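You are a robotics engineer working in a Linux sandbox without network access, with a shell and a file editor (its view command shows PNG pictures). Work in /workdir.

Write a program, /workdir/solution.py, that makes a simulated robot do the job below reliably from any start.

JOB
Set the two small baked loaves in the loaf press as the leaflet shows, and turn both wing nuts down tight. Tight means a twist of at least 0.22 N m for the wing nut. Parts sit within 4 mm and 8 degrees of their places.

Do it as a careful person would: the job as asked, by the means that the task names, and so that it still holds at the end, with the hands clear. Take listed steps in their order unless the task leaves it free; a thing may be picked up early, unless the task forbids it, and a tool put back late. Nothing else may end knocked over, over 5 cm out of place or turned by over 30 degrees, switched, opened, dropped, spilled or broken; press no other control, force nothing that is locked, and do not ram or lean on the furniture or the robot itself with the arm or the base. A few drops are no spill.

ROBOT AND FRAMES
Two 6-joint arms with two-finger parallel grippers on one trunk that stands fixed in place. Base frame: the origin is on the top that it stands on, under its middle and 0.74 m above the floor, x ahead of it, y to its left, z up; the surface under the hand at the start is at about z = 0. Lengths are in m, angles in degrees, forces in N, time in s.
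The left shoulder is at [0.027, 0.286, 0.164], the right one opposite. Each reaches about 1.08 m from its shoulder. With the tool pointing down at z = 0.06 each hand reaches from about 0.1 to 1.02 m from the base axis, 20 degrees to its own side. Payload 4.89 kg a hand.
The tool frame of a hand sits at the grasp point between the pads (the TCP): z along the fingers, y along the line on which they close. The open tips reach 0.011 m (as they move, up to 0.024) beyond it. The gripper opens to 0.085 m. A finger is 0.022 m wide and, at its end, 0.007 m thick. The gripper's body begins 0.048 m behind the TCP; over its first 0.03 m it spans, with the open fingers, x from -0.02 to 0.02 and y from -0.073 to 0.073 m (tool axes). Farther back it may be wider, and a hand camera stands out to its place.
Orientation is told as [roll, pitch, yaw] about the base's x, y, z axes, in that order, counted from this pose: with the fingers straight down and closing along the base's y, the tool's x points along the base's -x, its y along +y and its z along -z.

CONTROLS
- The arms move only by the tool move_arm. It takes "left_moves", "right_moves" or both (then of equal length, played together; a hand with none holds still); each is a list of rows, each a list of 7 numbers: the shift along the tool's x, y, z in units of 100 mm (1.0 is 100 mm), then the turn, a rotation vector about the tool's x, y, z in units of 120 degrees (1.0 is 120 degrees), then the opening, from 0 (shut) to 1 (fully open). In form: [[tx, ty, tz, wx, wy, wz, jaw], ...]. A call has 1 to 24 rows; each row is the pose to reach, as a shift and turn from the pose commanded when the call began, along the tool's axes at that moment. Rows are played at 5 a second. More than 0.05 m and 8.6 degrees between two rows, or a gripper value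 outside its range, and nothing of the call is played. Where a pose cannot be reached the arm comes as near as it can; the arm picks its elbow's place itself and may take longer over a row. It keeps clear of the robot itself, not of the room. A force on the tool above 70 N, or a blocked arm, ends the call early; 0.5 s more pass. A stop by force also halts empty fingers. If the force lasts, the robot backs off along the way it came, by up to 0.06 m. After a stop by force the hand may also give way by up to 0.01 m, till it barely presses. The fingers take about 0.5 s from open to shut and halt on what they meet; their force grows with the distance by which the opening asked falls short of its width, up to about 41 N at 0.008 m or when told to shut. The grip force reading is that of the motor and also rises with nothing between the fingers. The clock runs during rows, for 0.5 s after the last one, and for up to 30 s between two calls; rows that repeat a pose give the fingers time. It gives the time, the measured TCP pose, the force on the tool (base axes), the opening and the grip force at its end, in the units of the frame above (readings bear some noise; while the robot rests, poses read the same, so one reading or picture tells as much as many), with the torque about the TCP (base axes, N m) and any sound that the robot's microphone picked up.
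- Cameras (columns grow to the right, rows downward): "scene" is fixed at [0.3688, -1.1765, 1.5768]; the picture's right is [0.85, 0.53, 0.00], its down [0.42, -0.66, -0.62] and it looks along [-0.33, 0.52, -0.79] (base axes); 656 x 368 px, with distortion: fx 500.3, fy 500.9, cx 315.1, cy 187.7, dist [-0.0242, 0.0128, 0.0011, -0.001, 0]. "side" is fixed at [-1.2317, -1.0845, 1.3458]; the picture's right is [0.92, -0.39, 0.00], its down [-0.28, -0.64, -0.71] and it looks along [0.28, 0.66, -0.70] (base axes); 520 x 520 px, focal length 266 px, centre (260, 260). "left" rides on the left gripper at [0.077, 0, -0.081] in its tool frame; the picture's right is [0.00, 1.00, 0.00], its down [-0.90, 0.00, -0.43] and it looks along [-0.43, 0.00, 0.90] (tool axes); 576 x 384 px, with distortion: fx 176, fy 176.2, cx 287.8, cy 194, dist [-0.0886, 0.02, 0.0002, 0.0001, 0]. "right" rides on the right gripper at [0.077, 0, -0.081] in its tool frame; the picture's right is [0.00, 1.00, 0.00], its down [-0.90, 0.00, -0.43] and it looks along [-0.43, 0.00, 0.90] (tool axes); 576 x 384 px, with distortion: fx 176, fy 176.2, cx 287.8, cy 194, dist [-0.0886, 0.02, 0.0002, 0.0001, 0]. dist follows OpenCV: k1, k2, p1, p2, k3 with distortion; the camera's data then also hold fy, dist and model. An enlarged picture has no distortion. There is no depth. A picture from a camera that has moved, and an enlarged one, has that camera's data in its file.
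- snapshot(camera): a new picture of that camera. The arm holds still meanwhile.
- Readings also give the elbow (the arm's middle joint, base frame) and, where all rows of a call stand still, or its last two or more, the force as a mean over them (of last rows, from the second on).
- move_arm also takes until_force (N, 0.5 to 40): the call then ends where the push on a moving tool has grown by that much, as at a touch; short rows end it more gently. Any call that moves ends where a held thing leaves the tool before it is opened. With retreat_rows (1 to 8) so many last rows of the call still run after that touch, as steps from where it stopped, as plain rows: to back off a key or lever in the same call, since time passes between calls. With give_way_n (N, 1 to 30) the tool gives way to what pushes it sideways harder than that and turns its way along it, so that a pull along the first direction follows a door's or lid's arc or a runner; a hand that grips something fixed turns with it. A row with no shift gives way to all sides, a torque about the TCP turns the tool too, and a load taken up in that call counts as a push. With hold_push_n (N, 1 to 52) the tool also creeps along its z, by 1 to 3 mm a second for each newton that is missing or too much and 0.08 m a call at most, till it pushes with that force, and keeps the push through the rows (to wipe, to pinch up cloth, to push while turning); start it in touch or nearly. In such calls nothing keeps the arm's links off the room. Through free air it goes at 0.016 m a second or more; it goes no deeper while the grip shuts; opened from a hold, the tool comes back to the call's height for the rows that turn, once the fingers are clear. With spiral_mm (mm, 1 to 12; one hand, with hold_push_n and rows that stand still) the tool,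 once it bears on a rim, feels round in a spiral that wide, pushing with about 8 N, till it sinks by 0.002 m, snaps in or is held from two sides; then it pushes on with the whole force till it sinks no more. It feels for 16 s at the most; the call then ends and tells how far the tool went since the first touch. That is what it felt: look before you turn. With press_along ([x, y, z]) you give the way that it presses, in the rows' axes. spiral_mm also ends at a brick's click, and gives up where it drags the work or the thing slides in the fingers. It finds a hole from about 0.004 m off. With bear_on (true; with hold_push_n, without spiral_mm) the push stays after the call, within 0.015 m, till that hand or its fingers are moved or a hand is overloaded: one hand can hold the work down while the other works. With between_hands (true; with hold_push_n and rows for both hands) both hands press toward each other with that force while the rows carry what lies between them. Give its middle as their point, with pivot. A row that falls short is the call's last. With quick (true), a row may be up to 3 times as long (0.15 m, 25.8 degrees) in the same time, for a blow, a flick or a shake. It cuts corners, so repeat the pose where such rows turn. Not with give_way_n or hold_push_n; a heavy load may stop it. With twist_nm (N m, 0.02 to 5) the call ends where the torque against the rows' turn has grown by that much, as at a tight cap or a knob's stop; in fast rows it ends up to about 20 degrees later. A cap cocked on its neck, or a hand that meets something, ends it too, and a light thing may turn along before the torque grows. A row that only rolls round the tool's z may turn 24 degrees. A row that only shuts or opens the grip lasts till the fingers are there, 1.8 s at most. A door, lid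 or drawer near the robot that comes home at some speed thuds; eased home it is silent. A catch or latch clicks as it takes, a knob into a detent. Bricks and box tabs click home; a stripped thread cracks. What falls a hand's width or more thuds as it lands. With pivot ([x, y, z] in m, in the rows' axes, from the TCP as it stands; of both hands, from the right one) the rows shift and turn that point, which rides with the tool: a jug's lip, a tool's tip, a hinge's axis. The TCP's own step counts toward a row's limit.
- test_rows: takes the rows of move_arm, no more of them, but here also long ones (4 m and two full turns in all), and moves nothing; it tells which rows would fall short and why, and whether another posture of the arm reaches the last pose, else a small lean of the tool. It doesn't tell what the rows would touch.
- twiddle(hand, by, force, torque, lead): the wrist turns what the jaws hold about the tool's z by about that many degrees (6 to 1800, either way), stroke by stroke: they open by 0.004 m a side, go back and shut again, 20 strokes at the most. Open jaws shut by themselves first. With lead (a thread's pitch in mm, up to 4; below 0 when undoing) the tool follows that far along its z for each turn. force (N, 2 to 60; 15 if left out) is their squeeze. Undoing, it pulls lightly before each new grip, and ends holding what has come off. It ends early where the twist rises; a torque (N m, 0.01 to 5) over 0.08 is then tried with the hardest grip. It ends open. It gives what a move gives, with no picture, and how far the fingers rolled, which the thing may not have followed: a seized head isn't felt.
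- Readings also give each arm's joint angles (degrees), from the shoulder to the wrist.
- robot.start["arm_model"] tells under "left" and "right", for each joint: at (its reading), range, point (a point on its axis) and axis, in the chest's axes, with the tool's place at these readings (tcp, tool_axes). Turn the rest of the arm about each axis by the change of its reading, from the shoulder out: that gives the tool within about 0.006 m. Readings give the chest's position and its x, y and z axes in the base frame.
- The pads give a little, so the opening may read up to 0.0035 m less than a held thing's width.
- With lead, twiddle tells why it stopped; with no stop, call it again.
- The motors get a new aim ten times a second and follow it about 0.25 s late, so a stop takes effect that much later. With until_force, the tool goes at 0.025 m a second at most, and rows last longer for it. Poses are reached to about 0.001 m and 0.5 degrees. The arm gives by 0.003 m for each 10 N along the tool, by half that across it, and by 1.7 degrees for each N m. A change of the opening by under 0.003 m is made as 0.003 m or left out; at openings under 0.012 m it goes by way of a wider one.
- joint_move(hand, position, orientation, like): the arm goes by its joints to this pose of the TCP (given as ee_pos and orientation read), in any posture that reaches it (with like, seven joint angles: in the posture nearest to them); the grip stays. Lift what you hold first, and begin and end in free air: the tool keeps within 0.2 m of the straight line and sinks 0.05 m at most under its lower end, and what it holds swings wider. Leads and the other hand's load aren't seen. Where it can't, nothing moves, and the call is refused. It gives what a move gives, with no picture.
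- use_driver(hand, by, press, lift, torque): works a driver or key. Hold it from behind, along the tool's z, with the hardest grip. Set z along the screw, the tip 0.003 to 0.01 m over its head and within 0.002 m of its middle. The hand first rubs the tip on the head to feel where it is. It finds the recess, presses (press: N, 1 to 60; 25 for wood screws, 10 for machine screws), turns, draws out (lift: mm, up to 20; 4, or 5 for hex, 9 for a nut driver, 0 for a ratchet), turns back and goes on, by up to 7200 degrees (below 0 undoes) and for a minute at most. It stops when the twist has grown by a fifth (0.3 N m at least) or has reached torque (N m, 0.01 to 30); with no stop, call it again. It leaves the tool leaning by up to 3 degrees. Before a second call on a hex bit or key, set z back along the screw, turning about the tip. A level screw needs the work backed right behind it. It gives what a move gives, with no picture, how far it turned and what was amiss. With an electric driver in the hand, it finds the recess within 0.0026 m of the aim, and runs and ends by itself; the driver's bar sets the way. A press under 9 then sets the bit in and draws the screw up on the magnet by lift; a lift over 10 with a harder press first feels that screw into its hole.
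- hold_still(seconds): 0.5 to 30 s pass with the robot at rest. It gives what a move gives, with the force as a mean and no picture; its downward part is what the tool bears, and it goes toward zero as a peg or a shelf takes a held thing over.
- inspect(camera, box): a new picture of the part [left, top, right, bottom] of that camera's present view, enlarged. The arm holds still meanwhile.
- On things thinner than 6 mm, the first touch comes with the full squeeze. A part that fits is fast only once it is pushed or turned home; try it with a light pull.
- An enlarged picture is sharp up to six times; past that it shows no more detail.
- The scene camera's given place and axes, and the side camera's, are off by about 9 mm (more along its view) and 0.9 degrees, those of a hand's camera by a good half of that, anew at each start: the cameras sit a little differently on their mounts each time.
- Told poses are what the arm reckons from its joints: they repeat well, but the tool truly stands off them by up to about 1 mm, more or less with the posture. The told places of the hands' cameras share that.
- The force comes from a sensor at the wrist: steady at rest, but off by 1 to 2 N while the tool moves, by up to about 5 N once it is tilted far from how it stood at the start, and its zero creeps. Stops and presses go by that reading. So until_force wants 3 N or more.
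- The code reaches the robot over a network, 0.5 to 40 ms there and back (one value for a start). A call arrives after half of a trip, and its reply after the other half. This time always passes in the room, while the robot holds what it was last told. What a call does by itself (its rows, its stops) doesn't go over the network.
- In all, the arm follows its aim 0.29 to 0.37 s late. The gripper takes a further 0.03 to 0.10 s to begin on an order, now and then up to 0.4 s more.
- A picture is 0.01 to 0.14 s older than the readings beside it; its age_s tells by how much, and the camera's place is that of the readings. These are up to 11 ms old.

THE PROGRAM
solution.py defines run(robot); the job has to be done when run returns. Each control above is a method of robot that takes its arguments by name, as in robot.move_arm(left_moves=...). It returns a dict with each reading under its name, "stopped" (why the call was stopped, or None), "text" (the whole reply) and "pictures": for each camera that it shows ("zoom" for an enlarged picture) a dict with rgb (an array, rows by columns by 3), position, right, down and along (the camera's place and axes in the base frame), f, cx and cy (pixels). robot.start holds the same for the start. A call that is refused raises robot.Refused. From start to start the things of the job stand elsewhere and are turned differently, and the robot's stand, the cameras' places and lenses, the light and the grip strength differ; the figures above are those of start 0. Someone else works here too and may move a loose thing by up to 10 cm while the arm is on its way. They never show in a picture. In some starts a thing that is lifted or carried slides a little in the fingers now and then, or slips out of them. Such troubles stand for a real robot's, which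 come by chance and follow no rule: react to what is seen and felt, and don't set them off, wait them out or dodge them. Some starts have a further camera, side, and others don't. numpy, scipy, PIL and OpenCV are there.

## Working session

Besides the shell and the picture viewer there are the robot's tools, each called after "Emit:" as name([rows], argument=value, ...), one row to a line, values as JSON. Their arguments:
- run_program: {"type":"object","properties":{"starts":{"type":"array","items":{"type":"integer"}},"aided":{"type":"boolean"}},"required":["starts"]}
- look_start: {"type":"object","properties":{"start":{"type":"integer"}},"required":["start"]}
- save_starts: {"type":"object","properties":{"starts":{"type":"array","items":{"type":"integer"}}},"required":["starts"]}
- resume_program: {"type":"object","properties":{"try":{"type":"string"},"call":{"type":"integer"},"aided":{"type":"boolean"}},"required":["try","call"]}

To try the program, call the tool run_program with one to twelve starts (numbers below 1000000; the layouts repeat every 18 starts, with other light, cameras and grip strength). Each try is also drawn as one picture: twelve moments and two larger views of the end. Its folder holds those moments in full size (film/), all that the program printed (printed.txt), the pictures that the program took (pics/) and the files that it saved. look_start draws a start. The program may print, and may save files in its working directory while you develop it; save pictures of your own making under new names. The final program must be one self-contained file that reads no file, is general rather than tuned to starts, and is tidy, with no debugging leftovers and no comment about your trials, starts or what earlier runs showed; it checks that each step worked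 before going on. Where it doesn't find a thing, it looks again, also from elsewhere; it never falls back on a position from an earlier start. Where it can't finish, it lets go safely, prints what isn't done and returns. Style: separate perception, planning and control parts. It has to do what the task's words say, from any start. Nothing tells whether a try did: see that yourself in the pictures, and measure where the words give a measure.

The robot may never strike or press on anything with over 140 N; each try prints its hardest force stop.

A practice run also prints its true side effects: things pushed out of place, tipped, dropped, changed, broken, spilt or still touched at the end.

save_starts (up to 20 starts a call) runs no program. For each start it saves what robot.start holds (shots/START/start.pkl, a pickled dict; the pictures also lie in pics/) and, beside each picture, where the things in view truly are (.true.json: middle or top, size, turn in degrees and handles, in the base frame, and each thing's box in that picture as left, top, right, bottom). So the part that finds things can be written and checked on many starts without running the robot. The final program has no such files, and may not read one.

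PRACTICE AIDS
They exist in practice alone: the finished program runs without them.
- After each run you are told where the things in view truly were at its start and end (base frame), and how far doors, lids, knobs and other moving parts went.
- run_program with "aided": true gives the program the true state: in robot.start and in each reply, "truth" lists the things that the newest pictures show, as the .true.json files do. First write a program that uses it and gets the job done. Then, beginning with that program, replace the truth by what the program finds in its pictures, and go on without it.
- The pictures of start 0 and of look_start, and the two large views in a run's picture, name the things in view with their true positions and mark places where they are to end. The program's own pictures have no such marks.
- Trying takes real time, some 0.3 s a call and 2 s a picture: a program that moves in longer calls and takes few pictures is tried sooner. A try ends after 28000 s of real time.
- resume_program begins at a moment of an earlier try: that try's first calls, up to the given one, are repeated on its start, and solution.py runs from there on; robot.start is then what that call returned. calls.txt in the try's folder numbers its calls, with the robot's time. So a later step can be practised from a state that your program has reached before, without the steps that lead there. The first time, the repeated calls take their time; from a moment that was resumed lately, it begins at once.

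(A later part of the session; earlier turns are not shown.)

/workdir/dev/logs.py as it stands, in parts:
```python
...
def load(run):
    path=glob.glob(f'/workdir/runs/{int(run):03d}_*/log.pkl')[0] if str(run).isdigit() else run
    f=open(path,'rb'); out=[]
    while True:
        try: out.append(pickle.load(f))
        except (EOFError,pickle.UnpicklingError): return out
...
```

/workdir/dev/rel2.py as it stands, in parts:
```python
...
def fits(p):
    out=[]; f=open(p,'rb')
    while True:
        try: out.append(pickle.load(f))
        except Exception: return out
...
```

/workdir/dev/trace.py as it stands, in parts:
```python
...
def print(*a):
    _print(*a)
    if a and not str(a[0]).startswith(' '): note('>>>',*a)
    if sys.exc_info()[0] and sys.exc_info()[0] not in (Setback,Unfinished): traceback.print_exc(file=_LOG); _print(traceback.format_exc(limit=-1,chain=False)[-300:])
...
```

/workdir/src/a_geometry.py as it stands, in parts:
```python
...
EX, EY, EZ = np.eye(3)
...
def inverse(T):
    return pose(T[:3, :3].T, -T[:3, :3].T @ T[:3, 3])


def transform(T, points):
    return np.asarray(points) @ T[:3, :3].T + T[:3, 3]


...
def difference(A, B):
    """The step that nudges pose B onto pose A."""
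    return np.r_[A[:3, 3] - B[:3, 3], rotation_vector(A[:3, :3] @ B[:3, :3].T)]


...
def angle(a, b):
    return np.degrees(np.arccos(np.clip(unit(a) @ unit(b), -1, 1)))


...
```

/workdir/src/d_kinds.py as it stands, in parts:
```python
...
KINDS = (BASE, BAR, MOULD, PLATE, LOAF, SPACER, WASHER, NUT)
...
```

```bash
cd /workdir; cat src/b_edges.py; cat src/f_scene.py
```

```text
# ======================================================================================
# Perception: pictures, and fitting a known shape to their edges
# ======================================================================================

PLAIN_GREEN = (-0.19, -0.29)
HUE_SPREAD = 0.05
MATERIALS = {  # the range of each material's hue, counted from the hue of the green board
    "green": ((-0.01, -0.02), (0.02, 0.02)),
    "blue": ((-0.03, 0.39), (0.08, 0.32)),
    "grey": ((0.13, 0.33), (0.28, 0.11)),
    "crust": ((0.43, 0.13), (0.64, -0.06)),
    "wood": ((0.34, 0.04), (0.54, -0.38)),
}


class Shape:
    """A rigid thing as a union of convex solids, with sample points along its edges."""

    def __init__(self, spacing):
        self.spacing = spacing
        self.solids, self.pieces = [], []  # the face planes and the corners of each solid
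        self.samples = np.zeros((0, 15))  # point, tangent, two face normals, crease, rounding, solid

    def add_edge(self, a, b, normal_1, normal_2, crease=True, rounding=0.0, solid=-1):
        count = max(1, round(np.linalg.norm(b - a) / self.spacing))
        rest = np.r_[unit(b - a), normal_1, normal_2, crease, rounding, solid]
        points = a + (b - a) * ((np.arange(count) + 0.5) / count)[:, None]
        self.samples = np.vstack([self.samples, np.c_[points, np.tile(rest, (count, 1))]])

    def add_solid(self, corners, rounding=0.0, creases=True, edges=True):
        """Adds the hull of the corners, grown by the rounding radius."""
        corners = np.asarray(corners, float)
        hull = ConvexHull(corners)
        normals = hull.equations[:, :3]
        for i, neighbours in enumerate(hull.neighbors if edges else ()):
            for j in neighbours[neighbours > i]:
                bend = angle(normals[i], normals[j])
                if bend > 0.5:
                    a, b = corners[np.intersect1d(hull.simplices[i], hull.simplices[j])]
                    self.add_edge(a, b, normals[i], normals[j], creases and bend > 35, rounding, len(self.solids))
        self.solids.append(np.unique(np.round(hull.equations - [0, 0, 0, 0.7 * rounding], 6), axis=0))
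        self.pieces.append(corners + 0.8 * rounding * np.sign(corners - corners.mean(0)))
        return self

    @property
    def corners(self):
        return np.vstack(self.pieces)

    def face_points(self, parts=8):
        """Points spread over the faces of the solids."""
        weights = np.array([(i, j, parts - i - j) for i in range(parts + 1) for j in range(parts + 1 - i)]) / parts
        return np.vstack([weights @ piece[face] for piece in self.pieces for face in ConvexHull(piece).simplices])

    def add_loop(self, points, normal):
        """Adds a closed line drawn on a face, such as the mouth of a hole."""
        for a, b in zip(points, np.roll(points, -1, 0)):
            self.add_edge(a, b, normal, normal)
        return self

    def outline(self, eye, self_hiding=True):
        """Points and tangents of the edges seen from the eye, all in the shape's frame."""
        s = self.samples
        sight = eye - s[:, :3]
        front_1, front_2 = (s[:, 6:9] * sight).sum(1) > 0, (s[:, 9:12] * sight).sum(1) > 0
        seen = (front_1 != front_2) | (front_1 & front_2 & (s[:, 12] > 0))
        s, sight, rim = s[seen], sight[seen], (front_1 != front_2)[seen]
        outward = unit(s[:, 6:9] + s[:, 9:12])
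        across = unit(np.cross(s[:, 3:6], sight))
        across *= np.sign((across * outward).sum(1))[:, None]
        points = s[:, :3] + s[:, 13:14] * np.where(rim[:, None], across, outward)
        if self_hiding and len(self.solids) > 1:
            free = ~self.hides(eye, points, own=s[:, 14])
            points, s = points[free], s[free]
        return points, s[:, 3:6]

    def hides(self, eye, points, margin=-0.2 * MM, own=None):
        """Which of the points the solids hide from the eye."""
        hidden = np.zeros(len(points), bool)
        for index, planes in enumerate(self.solids):
            outside = planes[:, :3] @ eye + planes[:, 3] - margin
            rate = (points - eye) @ planes[:, :3].T
            with np.errstate(divide="ignore", invalid="ignore"):
                crossing = -outside / rate
            enter = np.where(rate < 0, crossing, 0).max(1)
            leave = np.where(rate >= 0, crossing, 1).min(1)
            hit = np.maximum(enter, 0) < np.minimum(leave, 1)
            hidden |= hit if own is None else hit & (own != index)
        return hidden


class View:
    """An undistorted picture from a hand camera, and what is known to block its sight."""

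    def __init__(self, rgb, f, centre, tool, mount, filled=None):
        self.rgb, self.f, self.centre = rgb, f, np.array(centre)
        self.tool, self.camera = tool, tool @ mount
        self.size = np.array(rgb.shape[1::-1])
        self.filled = np.pad(np.ones(self.size[::-1] - 6, bool), 3) if filled is None else filled
        self.screens = []   # (shape, pose) of what stands in front of all else: the hand, the leaflet
        self.blockers = []  # (shape, pose) of other things that may hide a part
        self.green = np.array(PLAIN_GREEN)  # the board's hue as this camera shows it
        self._blurred, self._materials, self._open = {}, None, None

    @property
    def eye(self):
        return self.camera[:3, 3]

    def project(self, points):
        """Pixel places and depths of points of the base frame."""
        local = (np.asarray(points) - self.eye) @ self.camera[:3, :3]
        depth = np.maximum(local[..., 2], 1e-3)
        return self.centre + self.f * local[..., :2] / depth[..., None], depth

    def covers(self, pixels):
        columns, rows = np.moveaxis(np.clip(np.rint(pixels), 0, self.size - 1).astype(int), -1, 0)
        return self.filled[rows, columns]

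    def sees(self, points):
        seen = self.covers(self.project(points)[0])
        for shape, T in self.screens + self.blockers:
            back = inverse(T)
            seen[seen] = ~shape.hides(transform(back, self.eye), transform(back, points[seen]), 0.5 * MM)
        return seen

    def blurred(self, blur):
        blur = 0.8 * 1.5 ** max(0, round(np.log(max(blur, 0.1) / 0.8) / np.log(1.5)))
        if blur not in self._blurred:
            self._blurred[blur] = cv2.GaussianBlur(self.rgb.astype(np.float32), (0, 0), blur) + 15
        return self._blurred[blur]

    def hues(self):
        """Logarithms of red and blue over green, which shadows leave almost alone."""
        levels = np.log(cv2.GaussianBlur(self.rgb.astype(np.float32), (0, 0), 1.0) + 6)
        return levels[..., ::2] - levels[..., 1:2]

    def material(self, name):
        """How likely each pixel shows the material."""
        if self._materials is None:
            hues, fits = self.hues() - self.green.astype(np.float32), {}
            for key, ends in MATERIALS.items():
                first, last = np.array(ends, np.float32)
                along = np.clip((hues - first) @ (last - first) / ((last - first) ** 2).sum(), 0, 1)
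                misses = hues - first - along[..., None] * (last - first)
                fits[key] = np.exp(-(misses ** 2).sum(2) / (2 * HUE_SPREAD ** 2))
            total = sum(fits.values()) - np.minimum(fits["blue"], fits["grey"]) + 1e-4  # glare makes these look alike
            self._materials = {key: fit / total for key, fit in fits.items()}
            self._materials["yellow wood"] = self._materials["wood"] * np.clip((0.05 - hues[..., 1]) / 0.2, 0, 2)
        return self._materials[name]

    def silhouette(self, shape, T, corner=(0, 0), size=None):
        """The pixels that a shape covers, in the whole picture or in a window of it."""
        mask = np.zeros(tuple(self.size if size is None else size)[::-1], np.uint8)
        for piece in shape.pieces:
            pixels, depth = self.project(transform(T, piece))
            outline = cv2.convexHull(np.rint(8 * np.clip(pixels - corner, -1e4, 1e4)).astype(np.int32))
            if depth.max() > 0.01:
                cv2.fillConvexPoly(mask, outline, 1, shift=3)
        return mask

    def open_pixels(self):
        """The pixels that no screen covers."""
        if self._open is None:
            self._open = self.filled & (sum(self.silhouette(shape, T) for shape, T in self.screens) == 0)
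        return self._open

    def add_screen(self, shape, T):
        self.screens, self._open = self.screens + [(shape, T)], None

    def remount(self, mount):
        self.camera, self._open = self.tool @ mount, None

    def image_normals(self, points, tangents):
        pixels, depth = self.project(points)
        along = unit(self.project(points + tangents * 1e-4)[0] - pixels)
        return pixels, depth, np.stack([-along[..., 1], along[..., 0]], -1)


def stitched(views):
    """One view made of several enlargements that were taken from the same place."""
    f = np.mean([view.f for view in views])
    low = np.min([-view.centre * f / view.f for view in views], 0)
    high = np.max([(view.size - view.centre) * f / view.f for view in views], 0)
    size = tuple((high - low).astype(int).tolist())
    total, weight = np.zeros(size[::-1] + (3,), np.float32), np.zeros(size[::-1], np.float32)
    for view in views:
        warp = np.c_[np.eye(2) * f / view.f, -low - view.centre * f / view.f]
        inner = np.pad(np.ones(view.size[::-1] - 4, np.float32), 2)
        share = cv2.warpAffine(cv2.distanceTransform(inner.astype(np.uint8), cv2.DIST_C, 3), warp, size)
        warped = cv2.warpAffine(view.rgb, warp, size, flags=cv2.INTER_CUBIC, borderMode=cv2.BORDER_REPLICATE)
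        total += share[..., None] * warped
        weight += share
    rgb = (total / np.maximum(weight, 1e-6)[..., None]).astype(np.uint8)
    tool = views[0].tool
    return View(rgb, f, -low, tool, inverse(tool) @ views[0].camera, ndimage.binary_erosion(weight > 0, iterations=3))


def sample(image, pixels):
    pixels = pixels.astype(np.float32)
    return cv2.remap(image, pixels[..., 0], pixels[..., 1], cv2.INTER_LINEAR, borderMode=cv2.BORDER_REPLICATE)


class EdgeMatch:
    """For each visible edge point of a shape, the strongest picture edges across it."""
    KEPT = 4
    HALF_STRENGTH = 0.06

    def __init__(self, view, shape, T, reach):
        local, tangents = shape.outline(transform(inverse(T), view.eye))
        points = transform(T, local)
        seen = view.sees(points)
        self.view, self.local, self.possible = view, local[seen], len(local)
        self.count = len(self.local)
        if self.count == 0:
            return
        self.pixels, depth, self.normals = view.image_normals(points[seen], tangents[seen] @ T[:3, :3].T)
        self.scale = depth / view.f
        span = max(reach / np.median(self.scale), 4.0)
        step = max(0.75, span / 16)
        offsets = np.arange(-round(span / step) - 2, round(span / step) + 3) * step
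        image = view.blurred(step)
        line = self.pixels[:, None] + offsets[:, None] * self.normals[:, None]
        along = (self.normals[:, ::-1] * [1, -1])[:, None] * max(1.5, 1.5 * step)
        profile = sum(sample(image, line + k * along) for k in (-1, 0, 1)) / 3
        slope = (profile[:, 2:] - profile[:, :-2]) / profile.mean(1, keepdims=True)
        grey = slope.mean(2, keepdims=True)
        strength = np.sqrt(grey[..., 0] ** 2 + 3 * ((slope - grey) ** 2).sum(2))
        before, peak, after = strength[:, :-2], strength[:, 1:-1], strength[:, 2:]
        height = peak - 0.7 * np.percentile(strength, 35, axis=1)[:, None]
        height = np.where((peak > before) & (peak >= after), np.maximum(height, 0), 0)
        place = offsets[2:-2] + step * 0.5 * (before - after) / np.minimum(before - 2 * peak + after, -1e-9)
        best = np.argsort(-height, 1)[:, :self.KEPT]
        height = np.take_along_axis(height, best, 1)
        self.places = np.where(height > 0, np.take_along_axis(place, best, 1), 0)
        self.weights = height ** 2 / (height ** 2 + self.HALF_STRENGTH ** 2) * np.sqrt(height / (height[:, :1] + 1e-9))

    def pull(self, T, width):
        """Per point: the gap to the likeliest edge in metres, its weight, and the way to close it."""
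        points = transform(T, self.local)
        pixels, _ = self.view.project(points)
        gaps = (self.places - ((pixels - self.pixels) * self.normals).sum(1)[:, None]) * self.scale[:, None]
        width = np.maximum(width, 0.8 * self.scale)[:, None]
        likely = self.weights * np.exp(-0.5 * (gaps / width) ** 2)
        total = likely.sum(1) + 1e-12
        lean = ((pixels - self.view.centre) * self.normals).sum(1) / self.view.f
        way = np.c_[self.normals, -lean] @ self.view.camera[:3, :3].T
        return points, (likely * gaps).sum(1) / total, total / (total + 0.15), way, likely.max(1)


@dataclass
class Fit:
    pose: np.ndarray
    score: float  # share of the visible edge points that lie on a picture edge
    seen: float   # share of the edge points that are in sight


EDGE_NOISE = 0.5 * MM


def belief(shift_spread, turn_spread, axes=None):
    """Weights that hold a fit near its guess; the spreads count along the given axes."""
    axes = np.eye(3) if axes is None else axes[:3, :3]
    weights = np.zeros((6, 6))
    weights[:3, :3] = axes @ np.diag(np.ones(3) / np.square(shift_spread)) @ axes.T
    weights[3:, 3:] = axes @ np.diag(np.ones(3) / np.radians(turn_spread) ** 2) @ axes.T
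    return weights


def fit_shape(shape, guess, views, reach=4 * MM, hold=None, finest=0.35 * MM):
    """Refines a pose, coarse to fine, until the shape's edges lie on the pictures' edges."""
    hold = belief(0.02, 20) if hold is None else hold
    T, width = guess, reach / 2
    while True:
        matches = [EdgeMatch(view, shape, T, 2.5 * width + 0.5 * MM) for view in views]
        possible = sum(m.possible for m in matches)
        matches = [m for m in matches if m.count]
        if sum(m.count for m in matches) < 8:
            return Fit(T, 0.0, 0.0)
        for _ in range(4):
            normal, right = hold.copy(), hold @ difference(guess, T)
            for match in matches:
                points, gaps, weights, way, _ = match.pull(T, width)
                rows = np.c_[way, np.cross(points - T[:3, 3], way)]
                weighted = rows.T * weights / max(EDGE_NOISE, 0.5 * width) ** 2
                normal += weighted @ rows
                right += weighted @ gaps
            T = nudged(T, np.linalg.solve(normal, right))
        if width <= finest:
            support = np.concatenate([m.pull(T, 1.5 * finest)[4] for m in matches])
            return Fit(T, float(support.mean()), len(support) / possible)
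        width = max(finest, width * 0.55)


def calibrated_mount(told, mount, views, shape, guess, hold):
    """Adjusts a camera's mount and a landmark's pose until all views agree. Also tells how well the worst one does."""
    T = guess
    for width in MM * np.array([8, 6, 5, 3, 2, 1.2, 0.8, 0.5, 0.4, 0.4]):
        normal, support = block_diag(belief(8 * MM, 0.8), hold), []
        right = normal @ np.r_[difference(told, mount), difference(guess, T)]
        for view in views:
            view.remount(mount)
            match = EdgeMatch(view, shape, T, 2.5 * width + 0.5 * MM)
            if match.count:
                points, gaps, weights, way, found = match.pull(T, width)
                tool_axes = view.tool[:3, :3]
                rows = np.c_[-way @ tool_axes, -np.cross(points - view.eye, way) @ tool_axes,
                             way, np.cross(points - T[:3, 3], way)]
                weighted = rows.T * weights / max(EDGE_NOISE, 0.5 * width) ** 2
                normal += weighted @ rows
                right += weighted @ gaps
                support.append(found.mean())
        step = np.linalg.solve(normal, right)
        mount, T = nudged(mount, step[:6]), nudged(T, step[6:])
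    return mount, min(support, default=0.0)


# ======================================================================================
# Perception: the record of the work place
# ======================================================================================

class Scene:
    """What is known of the work place: the robot's stand, the wall, the board, the leaflet and the parts."""
    REGION = (0.05, 0.64, -0.5, 0.54)
    SURROUNDINGS = [drum_solid(100, 0, 1200),              # the robot's mast
                    box_solid(2000, 800, 0, 200, y=1050)]  # the counter to the left, with its things
    LOOSE_HEIGHT, PRESS_HEIGHT, LEAFLET_HEIGHT = 0.075, 0.17, 0.28

    def __init__(self, feet, hands):
        self.fixtures = self.SURROUNDINGS + [drum_solid(165, 0, 55).at(shift(*foot[:2])) for foot in feet]
        # Until the board has been seen, the wall may stand right behind the hands.
        self.wall = shift(x=max(0.63, *(place[0] + 0.08 for place in hands))) @ turn(EZ, -90)
        self.board = self.leaflet = None
        self.pegs = []  # those of the board, on which the washers lie
        self.things = [Thing(kind, lost=True) for kind in KINDS for _ in range(kind.count)]
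        self.base = self.of_kind(BASE)[0]

    def of_kind(self, kind):
        return [thing for thing in self.things if thing.kind is kind]

    def known(self, without=()):
        return [thing for thing in self.things if not thing.lost and thing not in without]

    def unknown_height(self):
        """The height under which things may stand that are not where they are thought to be."""
        if self.leaflet is None:
            return self.LEAFLET_HEIGHT
        return self.PRESS_HEIGHT if self.base.lost else self.LOOSE_HEIGHT

    def furniture(self):
        """The solids that have nothing to do with the job."""
        leaflets = [] if self.leaflet is None else [LEAFLET_SOLID.at(self.leaflet)]
        return self.fixtures + [WALL_SOLID.at(self.wall)] + leaflets

    def bodies(self, without=()):
        """The solids of the parts and of the pegs."""
        return self.pegs + [solid for thing in self.known(without) for solid in thing.solids()]

    def floor(self):
        """The table and the bare board."""
        return Ground([] if self.board is None else [BOARD_SOLID.at(self.board)])

    def heap(self, without=()):
        """The table with the board and all that lies on them."""
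        return Ground(self.floor().solids + self.bodies(without))

    def solids(self, without=()):
        return self.furniture() + self.heap(without).solids

    def fitted(self, thing, views, guess, reach, hold):
        """A fit of a part's pose that leaves out the edges which other parts hide."""
        for view in views:
            view.blockers = [(near.kind.walls or near.kind.shape, near.pose) for near in self.known([thing])
                             if distance(near.pose, guess) < near.kind.radius + thing.kind.radius + 0.1]
        fit = fit_shape(thing.kind.shape, guess, views, reach, hold)
        if thing.kind.is_round:
            fit.pose = unspun(fit.pose, guess)
        return fit

    def move_board(self, T):
        self.pegs, self.board = [peg.at(T @ inverse(self.board)) for peg in self.pegs], T

    def refute(self, thing):
        """Notes that a close look has not shown a part in the pose on record."""
        thing.refuted += (thing.pose,)
        self.lose(thing)

    def lose(self, thing):
        """Marks a part as one to be searched for. What has been placed on the base is lost along with it."""
        for other_thing in self.things:
            other_thing.lost |= other_thing is thing or (thing is self.base and other_thing.placed)

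    def record(self, thing, T):
        """Notes where a part has been found. What has been placed on the base has moved along with it."""
        if thing is self.base and thing.pose is not None:
            T = min(T @ BASE.symmetries, key=lambda variant: turn_between(variant, thing.pose))
            for rider in self.things:
                if rider.placed and rider is not thing:
                    rider.pose, rider.lost = T @ inverse(thing.pose) @ rider.pose, False
        thing.pose, thing.lost = T, False
```

```bash
cd /workdir; cat dev/dv.py | head -60; cat dev/logs.py; cat /tmp/mf.py; python3 - <<'E'
import pickle
f=open('/workdir/runs/035_start142/log.pkl','rb')
for i in range(145): e=pickle.load(f)
print(e.keys()); print(e['reply']['truth'])
E
```

```text
import sys; sys.path.insert(0,'/workdir/dev')
import glob
for _f in sorted(glob.glob('/workdir/src/[a-z]_*.py')): exec(compile(open(_f).read(),_f,'exec'))
from logs import *
np.set_printoptions(precision=4,suppress=True,linewidth=200)
R0=np.diag([-1.,1,-1])
def rpy2R(o): return Rotation.from_euler('xyz',o,degrees=True).as_matrix()@R0
def told(p):
    u,_,v=np.linalg.svd(np.array([p['right'],p['down'],p['along']]).T); return pose(u@v,p['position'])
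def shots(L):
    prev=L[0]['reply']; out=[]
    for e in L:
        if 'left_ee_pos' in e['reply']: prev=e['reply']
        if e['name']=='inspect':
            p=pic(e); h=e['kw']['camera']
            out.append(dict(n=e['n'],tag=e['tag'],hand=h,pic=p,told=told(p),ee=pose(rpy2R(prev[h+'_orientation']),prev[h+'_ee_pos']) if h in('left','right') else None,gap=prev.get(h+'_finger_gap'),truth=e['reply'].get('truth'),box=e['kw']['box']))
    return out
def draw(view,items,scale=1,crop=None):
    im=cv2.resize(view.rgb,None,fx=scale,fy=scale,interpolation=cv2.INTER_CUBIC)
    for k,(shape,T) in enumerate(items):
        P=transform(T,shape.outline(transform(inverse(T),view.eye))[0]); P=P[view.sees(P)]
        for u in (view.project(P)[0]+0.5)*scale-0.5: cv2.circle(im,tuple(np.round(u*16).astype(int)),12,[(255,0,0),(0,0,255),(255,0,255)][k%3],-1,cv2.LINE_AA,4)
    return im
def ortho(view,T,ext,res=0.1e-3,grid=5):
    """rectify onto plane z=0 of frame T; ext in mm (x0,x1,y0,y1); y up"""
    xs=np.arange(ext[0]*1e-3,ext[1]*1e-3,res); ys=np.arange(ext[3]*1e-3,ext[2]*1e-3,-res)
    X,Y=np.meshgrid(xs,ys); im=sample(view.rgb,view.project(transform(T,np.stack([X,Y,0*X],-1)))[0])
    if grid:
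        for x in range(int(np.ceil(ext[0]/grid))*grid,int(ext[1])+1,grid):
            for y in range(int(np.ceil(ext[2]/grid))*grid,int(ext[3])+1,grid):
                u,v=int(round((x-ext[0])*1e-3/res)),int(round((ext[3]-y)*1e-3/res)); cv2.drawMarker(im,(u,v),(255,0,0),0,5)
                if y==int(np.ceil(ext[2]/grid))*grid: cv2.putText(im,str(x),(u-8,im.shape[0]-4),0,0.35,(255,255,0),1,cv2.LINE_AA)
                if x==int(np.ceil(ext[0]/grid))*grid: cv2.putText(im,str(y),(1,v+4),0,0.35,(255,255,0),1,cv2.LINE_AA)
    return im
_t=np.radians(25.5)
MOUNT0=pose(np.array([[0,1,0],[-np.cos(_t),0,-np.sin(_t)],[-np.sin(_t),0,np.cos(_t)]]).T,[0.077,0,-0.081])
def camof(s,c,mode='ee'):
    C=s['told']
    if mode=='ee': C=pose(C[:3,:3]@MOUNT0[:3,:3].T,s['ee'][:3,3])@MOUNT0
    return C@nudged(np.eye(4),c)
def viewof(s,c,mode='ee',off=-0.5):
    return View(s['pic']['rgb'],s['pic']['f'],(s['pic']['cx']+off,s['pic']['cy']+off),camof(s,c,mode),np.eye(4))
def adjust(items,c,free_cam=True,mode='ee',widths=(2,1,.6,.4,.3,.3),off=-0.5,fscale=False):
    """items: dict(make,dims,free,T,hold(6 sigmas),shots)"""
    from scipy.spatial import cKDTree
    c=c.copy(); extra=np.zeros(3)
    for width in widths:
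        n=9+sum(6+len(i['free']) for i in items); N=np.zeros((n,n)); b=np.zeros(n); k=9; res=[]
        N[:6,:6]+=np.eye(6)*(1 if free_cam else 1e18); N[6:9,6:9]+=np.eye(3)*(1e-3 if fscale else 1e18)
        for it in items:
            sh=it['make'](**it['dims']); pert=[it['make'](**{**it['dims'],f:it['dims'][f]+0.02}) for f in it['free']]; T=it['T']; m_=6+len(pert); rr=[]
            for s in it['shots']:
                v=viewof(s,c,mode,off); v.centre=v.centre+extra[:2]; v.f*=1+extra[2]; v.blockers=it.get('block',lambda s:[])(s)
                m=EdgeMatch(v,sh,T,(2.5*width+.5)*MM)
                if not m.count: continue
                P,g,w,way,sc=m.pull(T,width*MM); C=v.camera; J=np.zeros((len(g),n))
                J[:,:6]=np.c_[-way@C[:3,:3],-np.cross(P-C[:3,3],way)@C[:3,:3]]
                J[:,6:8]=m.normals*m.scale[:,None]; J[:,8]=((m.pixels-v.centre)*m.normals).sum(1)*m.scale
                J[:,k:k+6]=np.c_[way,np.cross(P-T[:3,3],way)]
                for j,ps in enumerate(pert):
import pickle,cv2,numpy as np,glob
def load(run):
    path=glob.glob(f'/workdir/runs/{int(run):03d}_*/log.pkl')[0] if str(run).isdigit() else run
    f=open(path,'rb'); out=[]
    while True:
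        try: out.append(pickle.load(f))
        except (EOFError,pickle.UnpicklingError): return out
def pic(e,cam='zoom'):
    p=dict(e['reply']['pictures'][cam]); p['rgb']=cv2.imdecode(np.frombuffer(p['png'],np.uint8),1); return p
def sheet(ims,out,cols=3,size=(576,384),labels=None):
    from PIL import Image
    w,h=size; M=np.zeros((h*((len(ims)+cols-1)//cols),w*cols,3),np.uint8)
    for k,i in enumerate(ims):
        s=min(w/i.shape[1],h/i.shape[0]); i=cv2.resize(i,(int(i.shape[1]*s),int(i.shape[0]*s)),interpolation=cv2.INTER_AREA if s<1 else cv2.INTER_CUBIC)
        if labels: cv2.putText(i,str(labels[k]),(3,13),0,0.45,(255,255,0),1,cv2.LINE_AA)
        M[(k//cols)*h:(k//cols)*h+i.shape[0],(k%cols)*w:(k%cols)*w+i.shape[1]]=i
    Image.fromarray(M).save(out)
exec(open('/workdir/dev/dv.py').read())
import pickle
def stream(p):
    f=open(p,'rb')
    while True:
        try: yield pickle.load(f)
        except Exception: return
KN={k.name:k for k in KINDS}
cases=[]
for d in sorted(glob.glob('/workdir/runs/03[34]_*')):
    F=list(stream(d+'/fits.pkl')); want=[]
    for i,f in enumerate(F):
        if f['kind']=='mould' and f['who']=='finds_seated': want.append(('seated',f,None))
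        if f['who']=='finds_seated' and f['kind'] in('plate','loaf'):
            for j in range(i-1,max(0,i-20),-1):
                if F[j]['who']=='measure_host': 
                    h=[g for g in F[j-7:j] if g['who']=='_measure_hold' and g['reach']<3e-3 and g['n']==F[j]['n']]
                    want.append((f['kind'],F[j],h[0] if h else None)); break
    ns={f['n'] for _,f,_ in want}; E={}; gap=None
    for e in stream(d+'/log.pkl'):
        if 'left_finger_gap' in e['reply']: gap=e['reply']
        if e['n'] in ns: E[e['n']]=(e,gap[e['kw']['camera']+'_finger_gap'])
    for tag,f,h in want:
        e,g=E[f['n']]
        cases.append((tag,f,h,e['reply']['pictures']['zoom']['png'],g,e['reply']['truth']))
pickle.dump(cases,open('/tmp/mf.pkl','wb')); print(len(cases))
dict_keys(['name', 'kw', 'reply', 'tag', 'n'])
[{'name': 'press base', 'centre': [0.27, 0.046, 0.08], 'size': [0.29, 0.1, 0.137], 'yaw': -98.0, 'tilt': 0, 'foot_top_z': [0.012, 0.149]}, {'name': 'press bar', 'centre': [0.397, 0.045, 0.019], 'size': [0.284, 0.032, 0.014], 'yaw': -90.0, 'tilt': 0, 'foot_top_z': [0.012, 0.026]}, {'name': 'press mould', 'centre': [0.487, 0.347, 0.039], 'size': [0.092, 0.058, 0.054], 'yaw': -88.0, 'tilt': 0, 'foot_top_z': [0.012, 0.066]}, {'name': 'small baked loaf', 'centre': [0.38, -0.195, 0.032], 'size': [0.082, 0.048, 0.04], 'yaw': -87.0, 'tilt': 0, 'foot_top_z': [0.012, 0.052]}, {'name': 'pressing plate', 'centre': [0.473, -0.11, 0.027], 'size': [0.083, 0.049, 0.029], 'yaw': -90.0, 'tilt': 0, 'foot_top_z': [0.012, 0.041]}, {'name': 'wooden spacer', 'centre': [0.221, 0.275, 0.027], 'size': [0.032, 0.032, 0.03], 'yaw': 52.0, 'tilt': 0, 'foot_top_z': [0.012, 0.042]}, {'name': 'black washer', 'centre': [0.47, 0.185, 0.022], 'size': [0.024, 0.024, 0.004], 'yaw': -90.0, 'tilt':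 0, 'foot_top_z': [0.02, 0.024]}, {'name': 'press mould', 'centre': [0.277, 0.098, 0.066], 'size': [0.092, 0.058, 0.054], 'yaw': 83.0, 'tilt': 2, 'foot_top_z': [0.038, 0.095]}, {'name': 'small baked loaf', 'centre': [0.223, -0.234, 0.032], 'size': [0.082, 0.048, 0.04], 'yaw': -55.0, 'tilt': 0, 'foot_top_z': [0.012, 0.052]}, {'name': 'pressing plate', 'centre': [0.545, -0.296, 0.021], 'size': [0.083, 0.049, 0.029], 'yaw': 46.0, 'tilt': 18, 'foot_top_z': [0.0, 0.043]}, {'name': 'wooden spacer', 'centre': [0.194, 0.366, 0.015], 'size': [0.032, 0.032, 0.03], 'yaw': 22.0, 'tilt': 0, 'foot_top_z': [0.0, 0.03]}, {'name': 'black washer', 'centre': [0.47, 0.13, 0.022], 'size': [0.024, 0.024, 0.004], 'yaw': -90.0, 'tilt': 0, 'foot_top_z': [0.02, 0.024]}, {'name': 'wing nut', 'centre': [0.478, 0.075, 0.02], 'size': [0.042, 0.017, 0.021], 'yaw': 83.0, 'tilt': 90, 'foot_top_z': [0.006, 0.034]}, {'name': 'wing nut', 'centre': [0.47, -0.011, 0.023], 'size': [0.042, 0.017, 0.021], 'yaw': -90.0, 'tilt': 0, 'foot_top_z': [0.012, 0.033]}, {'name': 'green board', 'centre': [0.365, 0.045, 0.013], 'size': [0.68, 0.31, 0.025], 'yaw': -90.0, 'tilt': 0, 'foot_top_z': [0.0, 0.025]}, {'name': 'loaf press leaflet', 'centre': [0.625, 0.045, 0.133], 'size': [0.42, 0.193, 0.265], 'yaw': -90.0, 'tilt': 0, 'foot_top_z': [0.0, 0.265]}]
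```

```bash
cd /workdir; cat > dev/hold.py <<'E'
"""hold.py RUNS: in-hand corrections (tool axes) at the last sight before letting go, against the truth"""
exec(open('/workdir/dev/dv.py').read())
import pickle
np.set_printoptions(precision=1,suppress=True,linewidth=200)
def stream(p):
    f=open(p,'rb')
    while True:
        try: yield pickle.load(f)
        except Exception: return
NAMES={'base':'base','bar':'bar','mould':'mould','plate':'plate','loaf':'baked loaf','spacer':'spacer','washer':'washer','wing nut':'nut'}
KN={k.name:k for k in KINDS}
rows={}
for d in sys.argv[1:]:
    truth={e['n']:e['reply'].get('truth') for e in stream(d+'/log.pkl') if e['reply'].get('pictures')}
    first=None; k=0
    for f in stream(d+'/fits.pkl'):
        if f['who'] in('refit',): first=None
        if f['who']!='_measure_hold' or f['reach']>3e-3: continue
        if first is None or first[0]!=f['kind']: first=(f['kind'],inverse(f['tool'])@f['guess']); k=0
        k+=1
        kind=KN[f['kind']]; nominal=f['tool']@first[1]
        tr=[t for t in truth.get(f['n']) or [] if NAMES[f['kind']] in t['name'] and 'leaflet' not in t['name']]
        if not tr or k!=2: continue
        m=transform(f['pose'],kind.middle); c=min(tr,key=lambda t:np.linalg.norm(m-t['centre']))
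        if np.linalg.norm(m-c['centre'])>6e-3: continue
        dd=difference(nominal,f['pose']); R=f['tool'][:3,:3]
        til=lambda T:min(angle(T[:3,2],EZ),180-angle(T[:3,2],EZ))
        rows.setdefault(f['kind'],[]).append((d[-12:],f['n'],dd[:3]@R*1e3,np.degrees(dd[3:]@R),til(nominal),til(f['pose']),c['tilt'],(transform(nominal,kind.middle)-c['centre'])@R*1e3,(m-c['centre'])@R*1e3,f['score']))
for kind,v in rows.items():
    A=lambda i:np.array([r[i] for r in v])
    rs=lambda x:1.48*np.median(np.abs(x-np.median(x,0)),0)
    print(kind,len(v),'shift med',np.median(A(2),0),'rsd',rs(A(2)),'turn med',np.median(A(3),0),'rsd',rs(A(3)),'| nominal err',np.median(A(7),0),rs(A(7)),'fit err',np.median(A(8),0),rs(A(8)))
    print('    tilt: |nominal-true|',np.abs(A(4)-A(6)).mean().round(2),'|fit-true|',np.abs(A(5)-A(6)).mean().round(2))
    if kind in ('mould','bar','plate'):
        for r in v:
            if np.abs(r[3]).max()>1.2 or r[6]>0: print('      ',r[0],r[1],r[2],r[3],'nom %.1f fit %.1f true %d'%r[4:7],'%.2f'%r[9])
E
python3 dev/hold.py runs/03[345]_*
```

```text
mould 72 shift med [-0.2  0.3 -0.2] rsd [0.8 0.4 0.7] turn med [-0.   0.5 -0.1] rsd [0.3 0.8 0.3] | nominal err [-0.6 -0.1  0.1] [0.6 0.4 0.6] fit err [ 0.2 -0.4  0.1] [0.8 0.6 0.7]
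    tilt: |nominal-true| 0.48 |fit-true| 0.55
       033_start126 197 [0.1 0.2 0.6] [-0.6  0.7 -0.1] nom 0.9 fit 0.2 true 2 0.54
       033_start126 238 [0.6 0.9 0.1] [-1.6  0.7  0.2] nom 1.1 fit 0.7 true 1 0.58
       033_start127 143 [-1.6 -0.1  0.4] [ 0.   0.3 -0. ] nom 0.7 fit 0.5 true 1 0.61
       033_start127 184 [ 0.1  0.6 -0.3] [-1.1 -0.2 -0.4] nom 0.7 fit 0.4 true 1 0.62
       033_start128 203 [-1.3 -0.5 -4.7] [-0.1  0.2  0.2] nom 1.2 fit 1.4 true 2 0.57
       033_start129 183 [-0.6  0.2 -0.6] [-0.2  0.  -0.1] nom 0.4 fit 0.2 true 1 0.64
       033_start130 177 [-1.   0.9  0.3] [-0.1  0.1 -0.2] nom 0.1 fit 0.3 true 1 0.64
       033_start131 210 [-0.  -0.2 -6.6] [ 0.1  1.9 -0.2] nom 1.8 fit 0.1 true 1 0.65
       033_start131 251 [-0.   0.1 -0.5] [-0.1  1.6 -0.5] nom 0.9 fit 0.6 true 0 0.64
       033_start132 141 [ 0.5  0.2 -0.1] [0.2 0.7 0.3] nom 0.8 fit 0.2 true 1 0.65
       033_start132 180 [ 0.2  0.3 -0.6] [ 0.1  0.7 -0.2] nom 0.8 fit 0.4 true 1 0.64
       033_start136 183 [-0.2  0.1 -0.6] [ 0.1 -0.3 -0.4] nom 0.5 fit 0.3 true 1 0.58
       033_start136 223 [-0.9  0.3 -6.2] [-0.1  1.   0. ] nom 1.2 fit 0.5 true 1 0.59
       033_start137 160 [ 0.4 -0.2 -0.4] [-0.   0.9 -0.5] nom 1.1 fit 0.3 true 1 0.57
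       034_start139 213 [-0.4  0.4 -0.3] [ 0.5 -0.3 -0. ] nom 0.8 fit 0.4 true 1 0.64
       034_start139 255 [ 0.1  1.  -0.7] [-0.4  1.5 -0.1] nom 1.3 fit 0.4 true 1 0.60
       034_start141 252 [-0.6 -0.1  0.4] [ 2.3  0.9 -0.3] nom 1.7 fit 0.8 true 2 0.60
       034_start141 300 [ 0.2  1.2 -0.3] [ 0.6  1.4 -0.1] nom 1.6 fit 0.3 true 1 0.59
       034_start143 117 [-1.6  1.3  0.7] [-0.   0.2  0.1] nom 0.3 fit 0.1 true 1 0.61
       034_start144 183 [0.4 0.6 0.1] [-0.6  1.1 -0.2] nom 1.5 fit 0.4 true 1 0.62
       034_start145 252 [-1.9  0.2  1.3] [ 0.5 -0.2 -0.4] nom 0.5 fit 0.6 true 1 0.66
       034_start145 293 [-1.7  0.5  1. ] [ 0.  -0.9 -0.1] nom 0.3 fit 0.8 true 1 0.62
       034_start146 144 [-1.7  0.4  0.4] [-0.2  0.6 -0.3] nom 1.5 fit 1.0 true 1 0.61
       034_start146 187 [ 0.1  1.2 -0.3] [-1.3  0.3  0. ] nom 1.7 fit 0.5 true 1 0.58
       034_start148 177 [-1.8  0.5  1.2] [-0.2 -0.   0.2] nom 0.1 fit 0.1 true 1 0.66
       034_start149 143 [-0.2 -0.4 -0.5] [ 0.7  0.9 -0.3] nom 0.8 fit 0.5 true 1 0.63
       034_start149 184 [ 0.5  0.1 -0.8] [-0.1  1.8 -0.5] nom 2.0 fit 0.2 true 1 0.66
       035_start142 144 [ 0.3 -0.2  1.4] [ 2.   1.7 -0.8] nom 2.7 fit 0.1 true 2 0.62
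       035_start142 312 [0.1 0.4 0.4] [ 0.5  1.3 -0.2] nom 1.2 fit 0.4 true 1 0.57
       035_start142 353 [-0.2 -0.6  0.8] [ 2.2  1.4 -0.5] nom 2.0 fit 0.7 true 2 0.54
       035_start142 518 [-0.4  0.2 -0.4] [ 1.8  0.6 -0.7] nom 1.6 fit 0.5 true 2 0.58
       035_start150 180 [ 1.3  0.6 -1.1] [-0.2  1.5  0. ] nom 1.6 fit 0.1 true 1 0.63
       035_start153 185 [ 0.1  0.3 -0.5] [ 0.7  0.2 -0.4] nom 0.6 fit 0.2 true 1 0.59
       035_start153 225 [-0.2  0.9 -5.5] [-0.3  1.   0. ] nom 1.5 fit 0.5 true 1 0.59
       035_start154 115 [-0.1  0.2 -0.5] [-0.6  1.  -0.5] nom 1.5 fit 0.6 true 1 0.58
       035_start154 168 [ 0.3  0.4 -0.3] [-0.6  0.5  0.2] nom 1.8 fit 1.0 true 1 0.56
       035_start155 158 [ 0.2  0.9 -1.1] [-0.4  0.9  0. ] nom 0.9 fit 0.2 true 1 0.59
       035_start156 143 [-0.5 -0.7 -0.4] [-0.2 -0.4 -0.1] nom 0.4 fit 0.6 true 1 0.65
       035_start156 182 [ 0.2 -0.4 -0.8] [-0.6 -0.  -0.5] nom 0.7 fit 0.4 true 1 0.62
       035_start157 210 [ 1.   0.6 -0.8] [-0.2  1.1  0.2] nom 0.9 fit 0.2 true 1 0.66
       035_start158 177 [-1.3  0.5 -9.6] [ 0.5  0.5 -0.3] nom 0.7 fit 0.1 true 1 0.59
       035_start158 219 [0.  1.3 0.9] [-1.   0.2 -0.3] nom 0.7 fit 0.5 true 1 0.53
       035_start159 236 [ 0.1  0.5 -0.2] [-0.3  1.3  0.1] nom 0.4 fit 0.9 true 1 0.59
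       035_start161 157 [ 0.8  0.7 -1.1] [-0.3  0.3 -0.4] nom 0.5 fit 0.6 true 1 0.60
plate 70 shift med [-0.2 -0.2  0.6] rsd [0.5 0.3 0.4] turn med [-0.3 -0.1  0.1] rsd [0.4 0.3 0.3] | nominal err [-0.4  0.1  0.2] [0.6 0.4 0.4] fit err [-0.1  0.3 -0.4] [0.5 0.5 0.5]
    tilt: |nominal-true| 0.4 |fit-true| 0.55
       033_start126 348 [-0.3  0.1  0.9] [-0.1 -0.2 -3.1] nom 0.6 fit 0.3 true 0 0.84
       033_start126 380 [-0.4  0.3  1.1] [-0.4  0.   0.6] nom 0.5 fit 0.6 true 1 0.79
       033_start127 322 [-0.5 -0.2  0.9] [ 0.1 -0.1  3.8] nom 0.4 fit 0.3 true 0 0.80
       033_start128 594 [-1.4 -0.3  0.9] [0.2 0.1 2.9] nom 0.4 fit 0.4 true 0 0.78
       033_start129 288 [-0.7  0.1  0.9] [-0.3 -0.1  0.5] nom 0.6 fit 0.8 true 1 0.87
       033_start130 326 [-0.1 -0.   1. ] [-0.2  1.8  0.1] nom 1.1 fit 2.8 true 1 0.88
       033_start131 355 [-0.7  0.   0.8] [-1.  -0.1  0.1] nom 0.8 fit 1.4 true 1 0.77
       033_start131 386 [ 1.4 -0.3 -1.3] [-0.2  4.   0.9] nom 4.2 fit 0.8 true 0 0.68
       033_start132 287 [ 0.3 -0.4  0.3] [-0.2  0.   0.1] nom 0.4 fit 0.2 true 1 0.84
       033_start133 297 [-0.5  0.9 -0. ] [-0.3 -0.2 -0.5] nom 0.8 fit 1.0 true 1 0.79
       033_start134 370 [-0.9 -0.3  0.7] [-0.4 -0.6  0.5] nom 1.2 fit 1.0 true 1 0.86
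       033_start135 323 [0.5 0.  0.6] [-1.1  0.1  0.1] nom 0.5 fit 1.2 true 1 0.86
       033_start136 442 [-0.6 -0.1 -1.1] [0.  1.8 0. ] nom 0.4 fit 1.9 true 0 0.71
       033_start137 262 [0.5 0.1 1.2] [-0.5  1.9  0.1] nom 0.7 fit 1.3 true 1 0.72
       033_start137 297 [ 0.3 -0.1  1.1] [-0.4  0.8 -0.3] nom 0.6 fit 1.5 true 1 0.80
       034_start138 338 [ 0.2 -0.7  0.4] [-0.5 -0.2  0.3] nom 0.8 fit 0.2 true 1 0.76
       034_start138 369 [ 0.5 -0.8  0.3] [-0.3  0.1  0.2] nom 0.4 fit 0.5 true 1 0.82
       034_start139 361 [ 0.2 -0.4  1.3] [-0.   1.9 -0.4] nom 0.6 fit 1.7 true 0 0.72
       034_start140 337 [-3.1  0.1  2.9] [-0.7 -1.5 -0.1] nom 0.2 fit 1.5 true 0 0.67
       034_start141 406 [ 0.6 -0.5 -0.2] [-0.1 -0.  -0.4] nom 0.3 fit 0.2 true 1 0.87
       034_start144 563 [0.2 0.1 1.2] [ 0.4 -0.2  5. ] nom 0.4 fit 0.8 true 0 0.83
       034_start145 403 [-0.9 -0.8  0.2] [-0.1 -0.5  0.3] nom 0.8 fit 0.5 true 1 0.77
       034_start145 434 [ 0.1 -0.3  0.1] [-0.9 -0.5  0.3] nom 1.0 fit 1.2 true 1 0.82
       034_start146 325 [0.  0.1 0.6] [ 0.2  0.2 -0.7] nom 0.8 fit 0.5 true 1 0.79
       034_start147 375 [-0.5 -0.4  0.1] [-1.2 -1.7  0.8] nom 1.9 fit 0.5 true 1 0.79
       034_start148 339 [ 0.1 -0.2  0.7] [-0.5  1.1  0. ] nom 0.8 fit 1.7 true 1 0.85
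       034_start148 372 [ 0.2 -0.3  0.3] [-0.1  0.1  0.3] nom 0.2 fit 0.3 true 1 0.90
       034_start149 289 [-0.5  0.   0.6] [-0.6 -0.5  0.3] nom 0.6 fit 0.2 true 1 0.89
       034_start149 320 [-0.2  0.1  0.3] [-0.6  0.3  0.1] nom 1.3 fit 1.6 true 2 0.83
       035_start142 635 [-0.1 -0.7  0.6] [-0.3 -0.1 -0.5] nom 0.7 fit 0.9 true 1 0.79
       035_start142 666 [-0.3 -0.3  0.5] [-1.2 -0.8  1. ] nom 1.2 fit 1.1 true 1 0.77
       035_start150 287 [ 0.5 -0.1  0.3] [0.  1.5 0.2] nom 0.8 fit 1.2 true 1 0.79
       035_start152 291 [ 0.4 -0.3  0. ] [-0.3  0.7  0.4] nom 0.7 fit 1.5 true 1 0.76
       035_start152 322 [-0.9 -0.6  0.4] [ 0.3 -0.5 -0.2] nom 1.0 fit 0.5 true 1 0.87
       035_start153 520 [-0.4 -0.6  0.5] [-0.6 -0.2  0.4] nom 0.7 fit 0.7 true 1 0.81
       035_start154 310 [ 0.4 -0.2  0.2] [-0.3  0.1  0. ] nom 0.5 fit 0.8 true 1 0.83
       035_start155 259 [-0.1  0.4  1.2] [ 0.9  1.7 -0.1] nom 0.6 fit 1.7 true 1 0.77
       035_start156 287 [-0.9  0.4  0.7] [-0.7 -0.4  0.3] nom 1.0 fit 1.3 true 1 0.82
       035_start156 318 [-0.7 -0.1  0.3] [0.1 0.  0.1] nom 0.9 fit 0.9 true 1 0.79
       035_start158 330 [-0.2 -0.5  0.5] [-1.  -0.4 -0.1] nom 0.9 fit 0.9 true 1 0.83
       035_start158 361 [-0.7 -1.   0.5] [ 0.4 -0.2 -0.2] nom 0.9 fit 0.6 true 1 0.74
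       035_start159 343 [-0.7  0.4  0.9] [-0.  -0.4  0. ] nom 0.7 fit 0.5 true 1 0.82
       035_start159 374 [-0.1  0.4  0.4] [ 0.  -0.1 -0.1] nom 0.5 fit 0.4 true 1 0.83
       035_start161 292 [-0.6 -0.2  0.8] [-0.4 -0.3 -0. ] nom 0.5 fit 0.5 true 1 0.82
spacer 73 shift med [-0.   0.3  0.1] rsd [0.6 0.4 0.3] turn med [ 0.1  0.  -0. ] rsd [0.3 0.3 0.1] | nominal err [-0.3  0.  -0.2] [0.6 0.3 0.5] fit err [-0.2 -0.3 -0.3] [0.5 0.4 0.5]
    tilt: |nominal-true| 31.94 |fit-true| 32.08
bar 35 shift med [-0.   0.2 -0.2] rsd [0.3 0.3 0.4] turn med [ 0.6 -0.2 -0. ] rsd [0.7 0.3 0.1] | nominal err [-0.3  0.   0.1] [0.5 0.4 0.5] fit err [-0.3 -0.3  0.2] [0.6 0.6 0.4]
    tilt: |nominal-true| 0.49 |fit-true| 0.56
       033_start127 418 [ 0.3 -0.1 -0.2] [0.  0.1 0.1] nom 0.6 fit 0.5 true 1 0.92
       033_start128 691 [ 0.5 -0.2 -0.6] [-0.4 -0.3 -0. ] nom 0.7 fit 0.2 true 1 0.93
       033_start130 505 [0.4 0.7 0.4] [ 0.7 -0.3 -0.1] nom 1.0 fit 0.7 true 1 0.82
       033_start131 509 [-0.2  0.  -0.3] [ 0.1 -0.4 -0. ] nom 0.7 fit 0.3 true 1 0.93
       033_start133 1098 [-0.   0.3 -0.8] [ 1.   0.3 -0.1] nom 1.3 fit 0.3 true 1 0.92
       033_start135 423 [-0.3  0.4 -0.3] [ 0.9 -0.6  0. ] nom 0.9 fit 0.2 true 1 0.94
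       034_start139 495 [ 0.3  0.6 -0.4] [ 1.5 -0.2  0. ] nom 1.0 fit 0.6 true 1 0.81
       034_start140 446 [-0.4  0.3  0.1] [ 0.7 -0.4 -0.1] nom 1.0 fit 0.2 true 1 0.91
       034_start141 538 [ 0.5  1.1 -0.1] [ 2.7  0.2 -0.2] nom 2.5 fit 0.5 true 2 0.84
       034_start143 393 [-0.1  0.8 -1.7] [ 3.3 -0.9 -0.3] nom 3.0 fit 0.7 true 3 0.82
       034_start144 658 [-0.2  0.1 -0.4] [0.4 0.  0. ] nom 0.3 fit 0.4 true 1 0.90
       035_start142 763 [0.1 0.6 0.1] [ 1.2 -0.6 -0. ] nom 0.9 fit 0.5 true 1 0.90
       035_start152 419 [0.3 0.2 0.1] [0.6 0.2 0.1] nom 0.1 fit 0.7 true 1 0.82
       035_start153 620 [-0.3  0.5 -0.7] [ 1.3  0.1 -0.2] nom 1.1 fit 0.4 true 0 0.90
       035_start154 407 [ 0.2 -0.1 -0.1] [-0.  -0.2 -0. ] nom 0.8 fit 0.8 true 1 0.91
       035_start155 392 [ 0.   0.5 -0.7] [ 0.3 -0.2  0.1] nom 0.6 fit 0.5 true 1 0.88
       035_start156 415 [ 0.4 -0.5 -0.2] [-0.7 -0.  -0.1] nom 1.0 fit 0.3 true 2 0.86
       035_start157 500 [0.7 0.4 0.2] [ 1.3 -0.3 -0.1] nom 0.8 fit 0.6 true 0 0.84
       035_start158 470 [0.4 0.4 0. ] [0.5 0.1 0.2] nom 0.9 fit 0.4 true 1 0.85
       035_start159 471 [ 0.2  0.1 -0.7] [-0.1 -0.3  0.1] nom 0.4 fit 0.2 true 1 0.90
washer 69 shift med [-0.   0.3  0.1] rsd [0.4 0.4 0.2] turn med [ 0.1  0.3 -0. ] rsd [0.4 0.5 0. ] | nominal err [-0.6  0.1  0.2] [0.6 0.5 0.5] fit err [-0.6 -0.3  0.1] [0.6 0.5 0.4]
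    tilt: |nominal-true| 0.5 |fit-true| 0.58
wing nut 126 shift med [-0.1  0.1  0.1] rsd [0.4 0.5 0.3] turn med [-0.  -0.7  0.1] rsd [0.5 1.  0.5] | nominal err [-0.4  0.1 -0.1] [0.5 0.3 0.6] fit err [-0.3 -0.  -0.2] [0.4 0.7 0.5]
    tilt: |nominal-true| 0.92 |fit-true| 1.49
base 11 shift med [0.2 0.4 0.1] rsd [0.4 0.4 0.4] turn med [-0.   0.3 -0.1] rsd [0.3 0.3 0.1] | nominal err [-0.5  0.  -1. ] [0.7 0.4 0.5] fit err [-0.1 -0.3 -1.1] [0.5 0.4 0.3]
    tilt: |nominal-true| 0.34 |fit-true| 0.2
```

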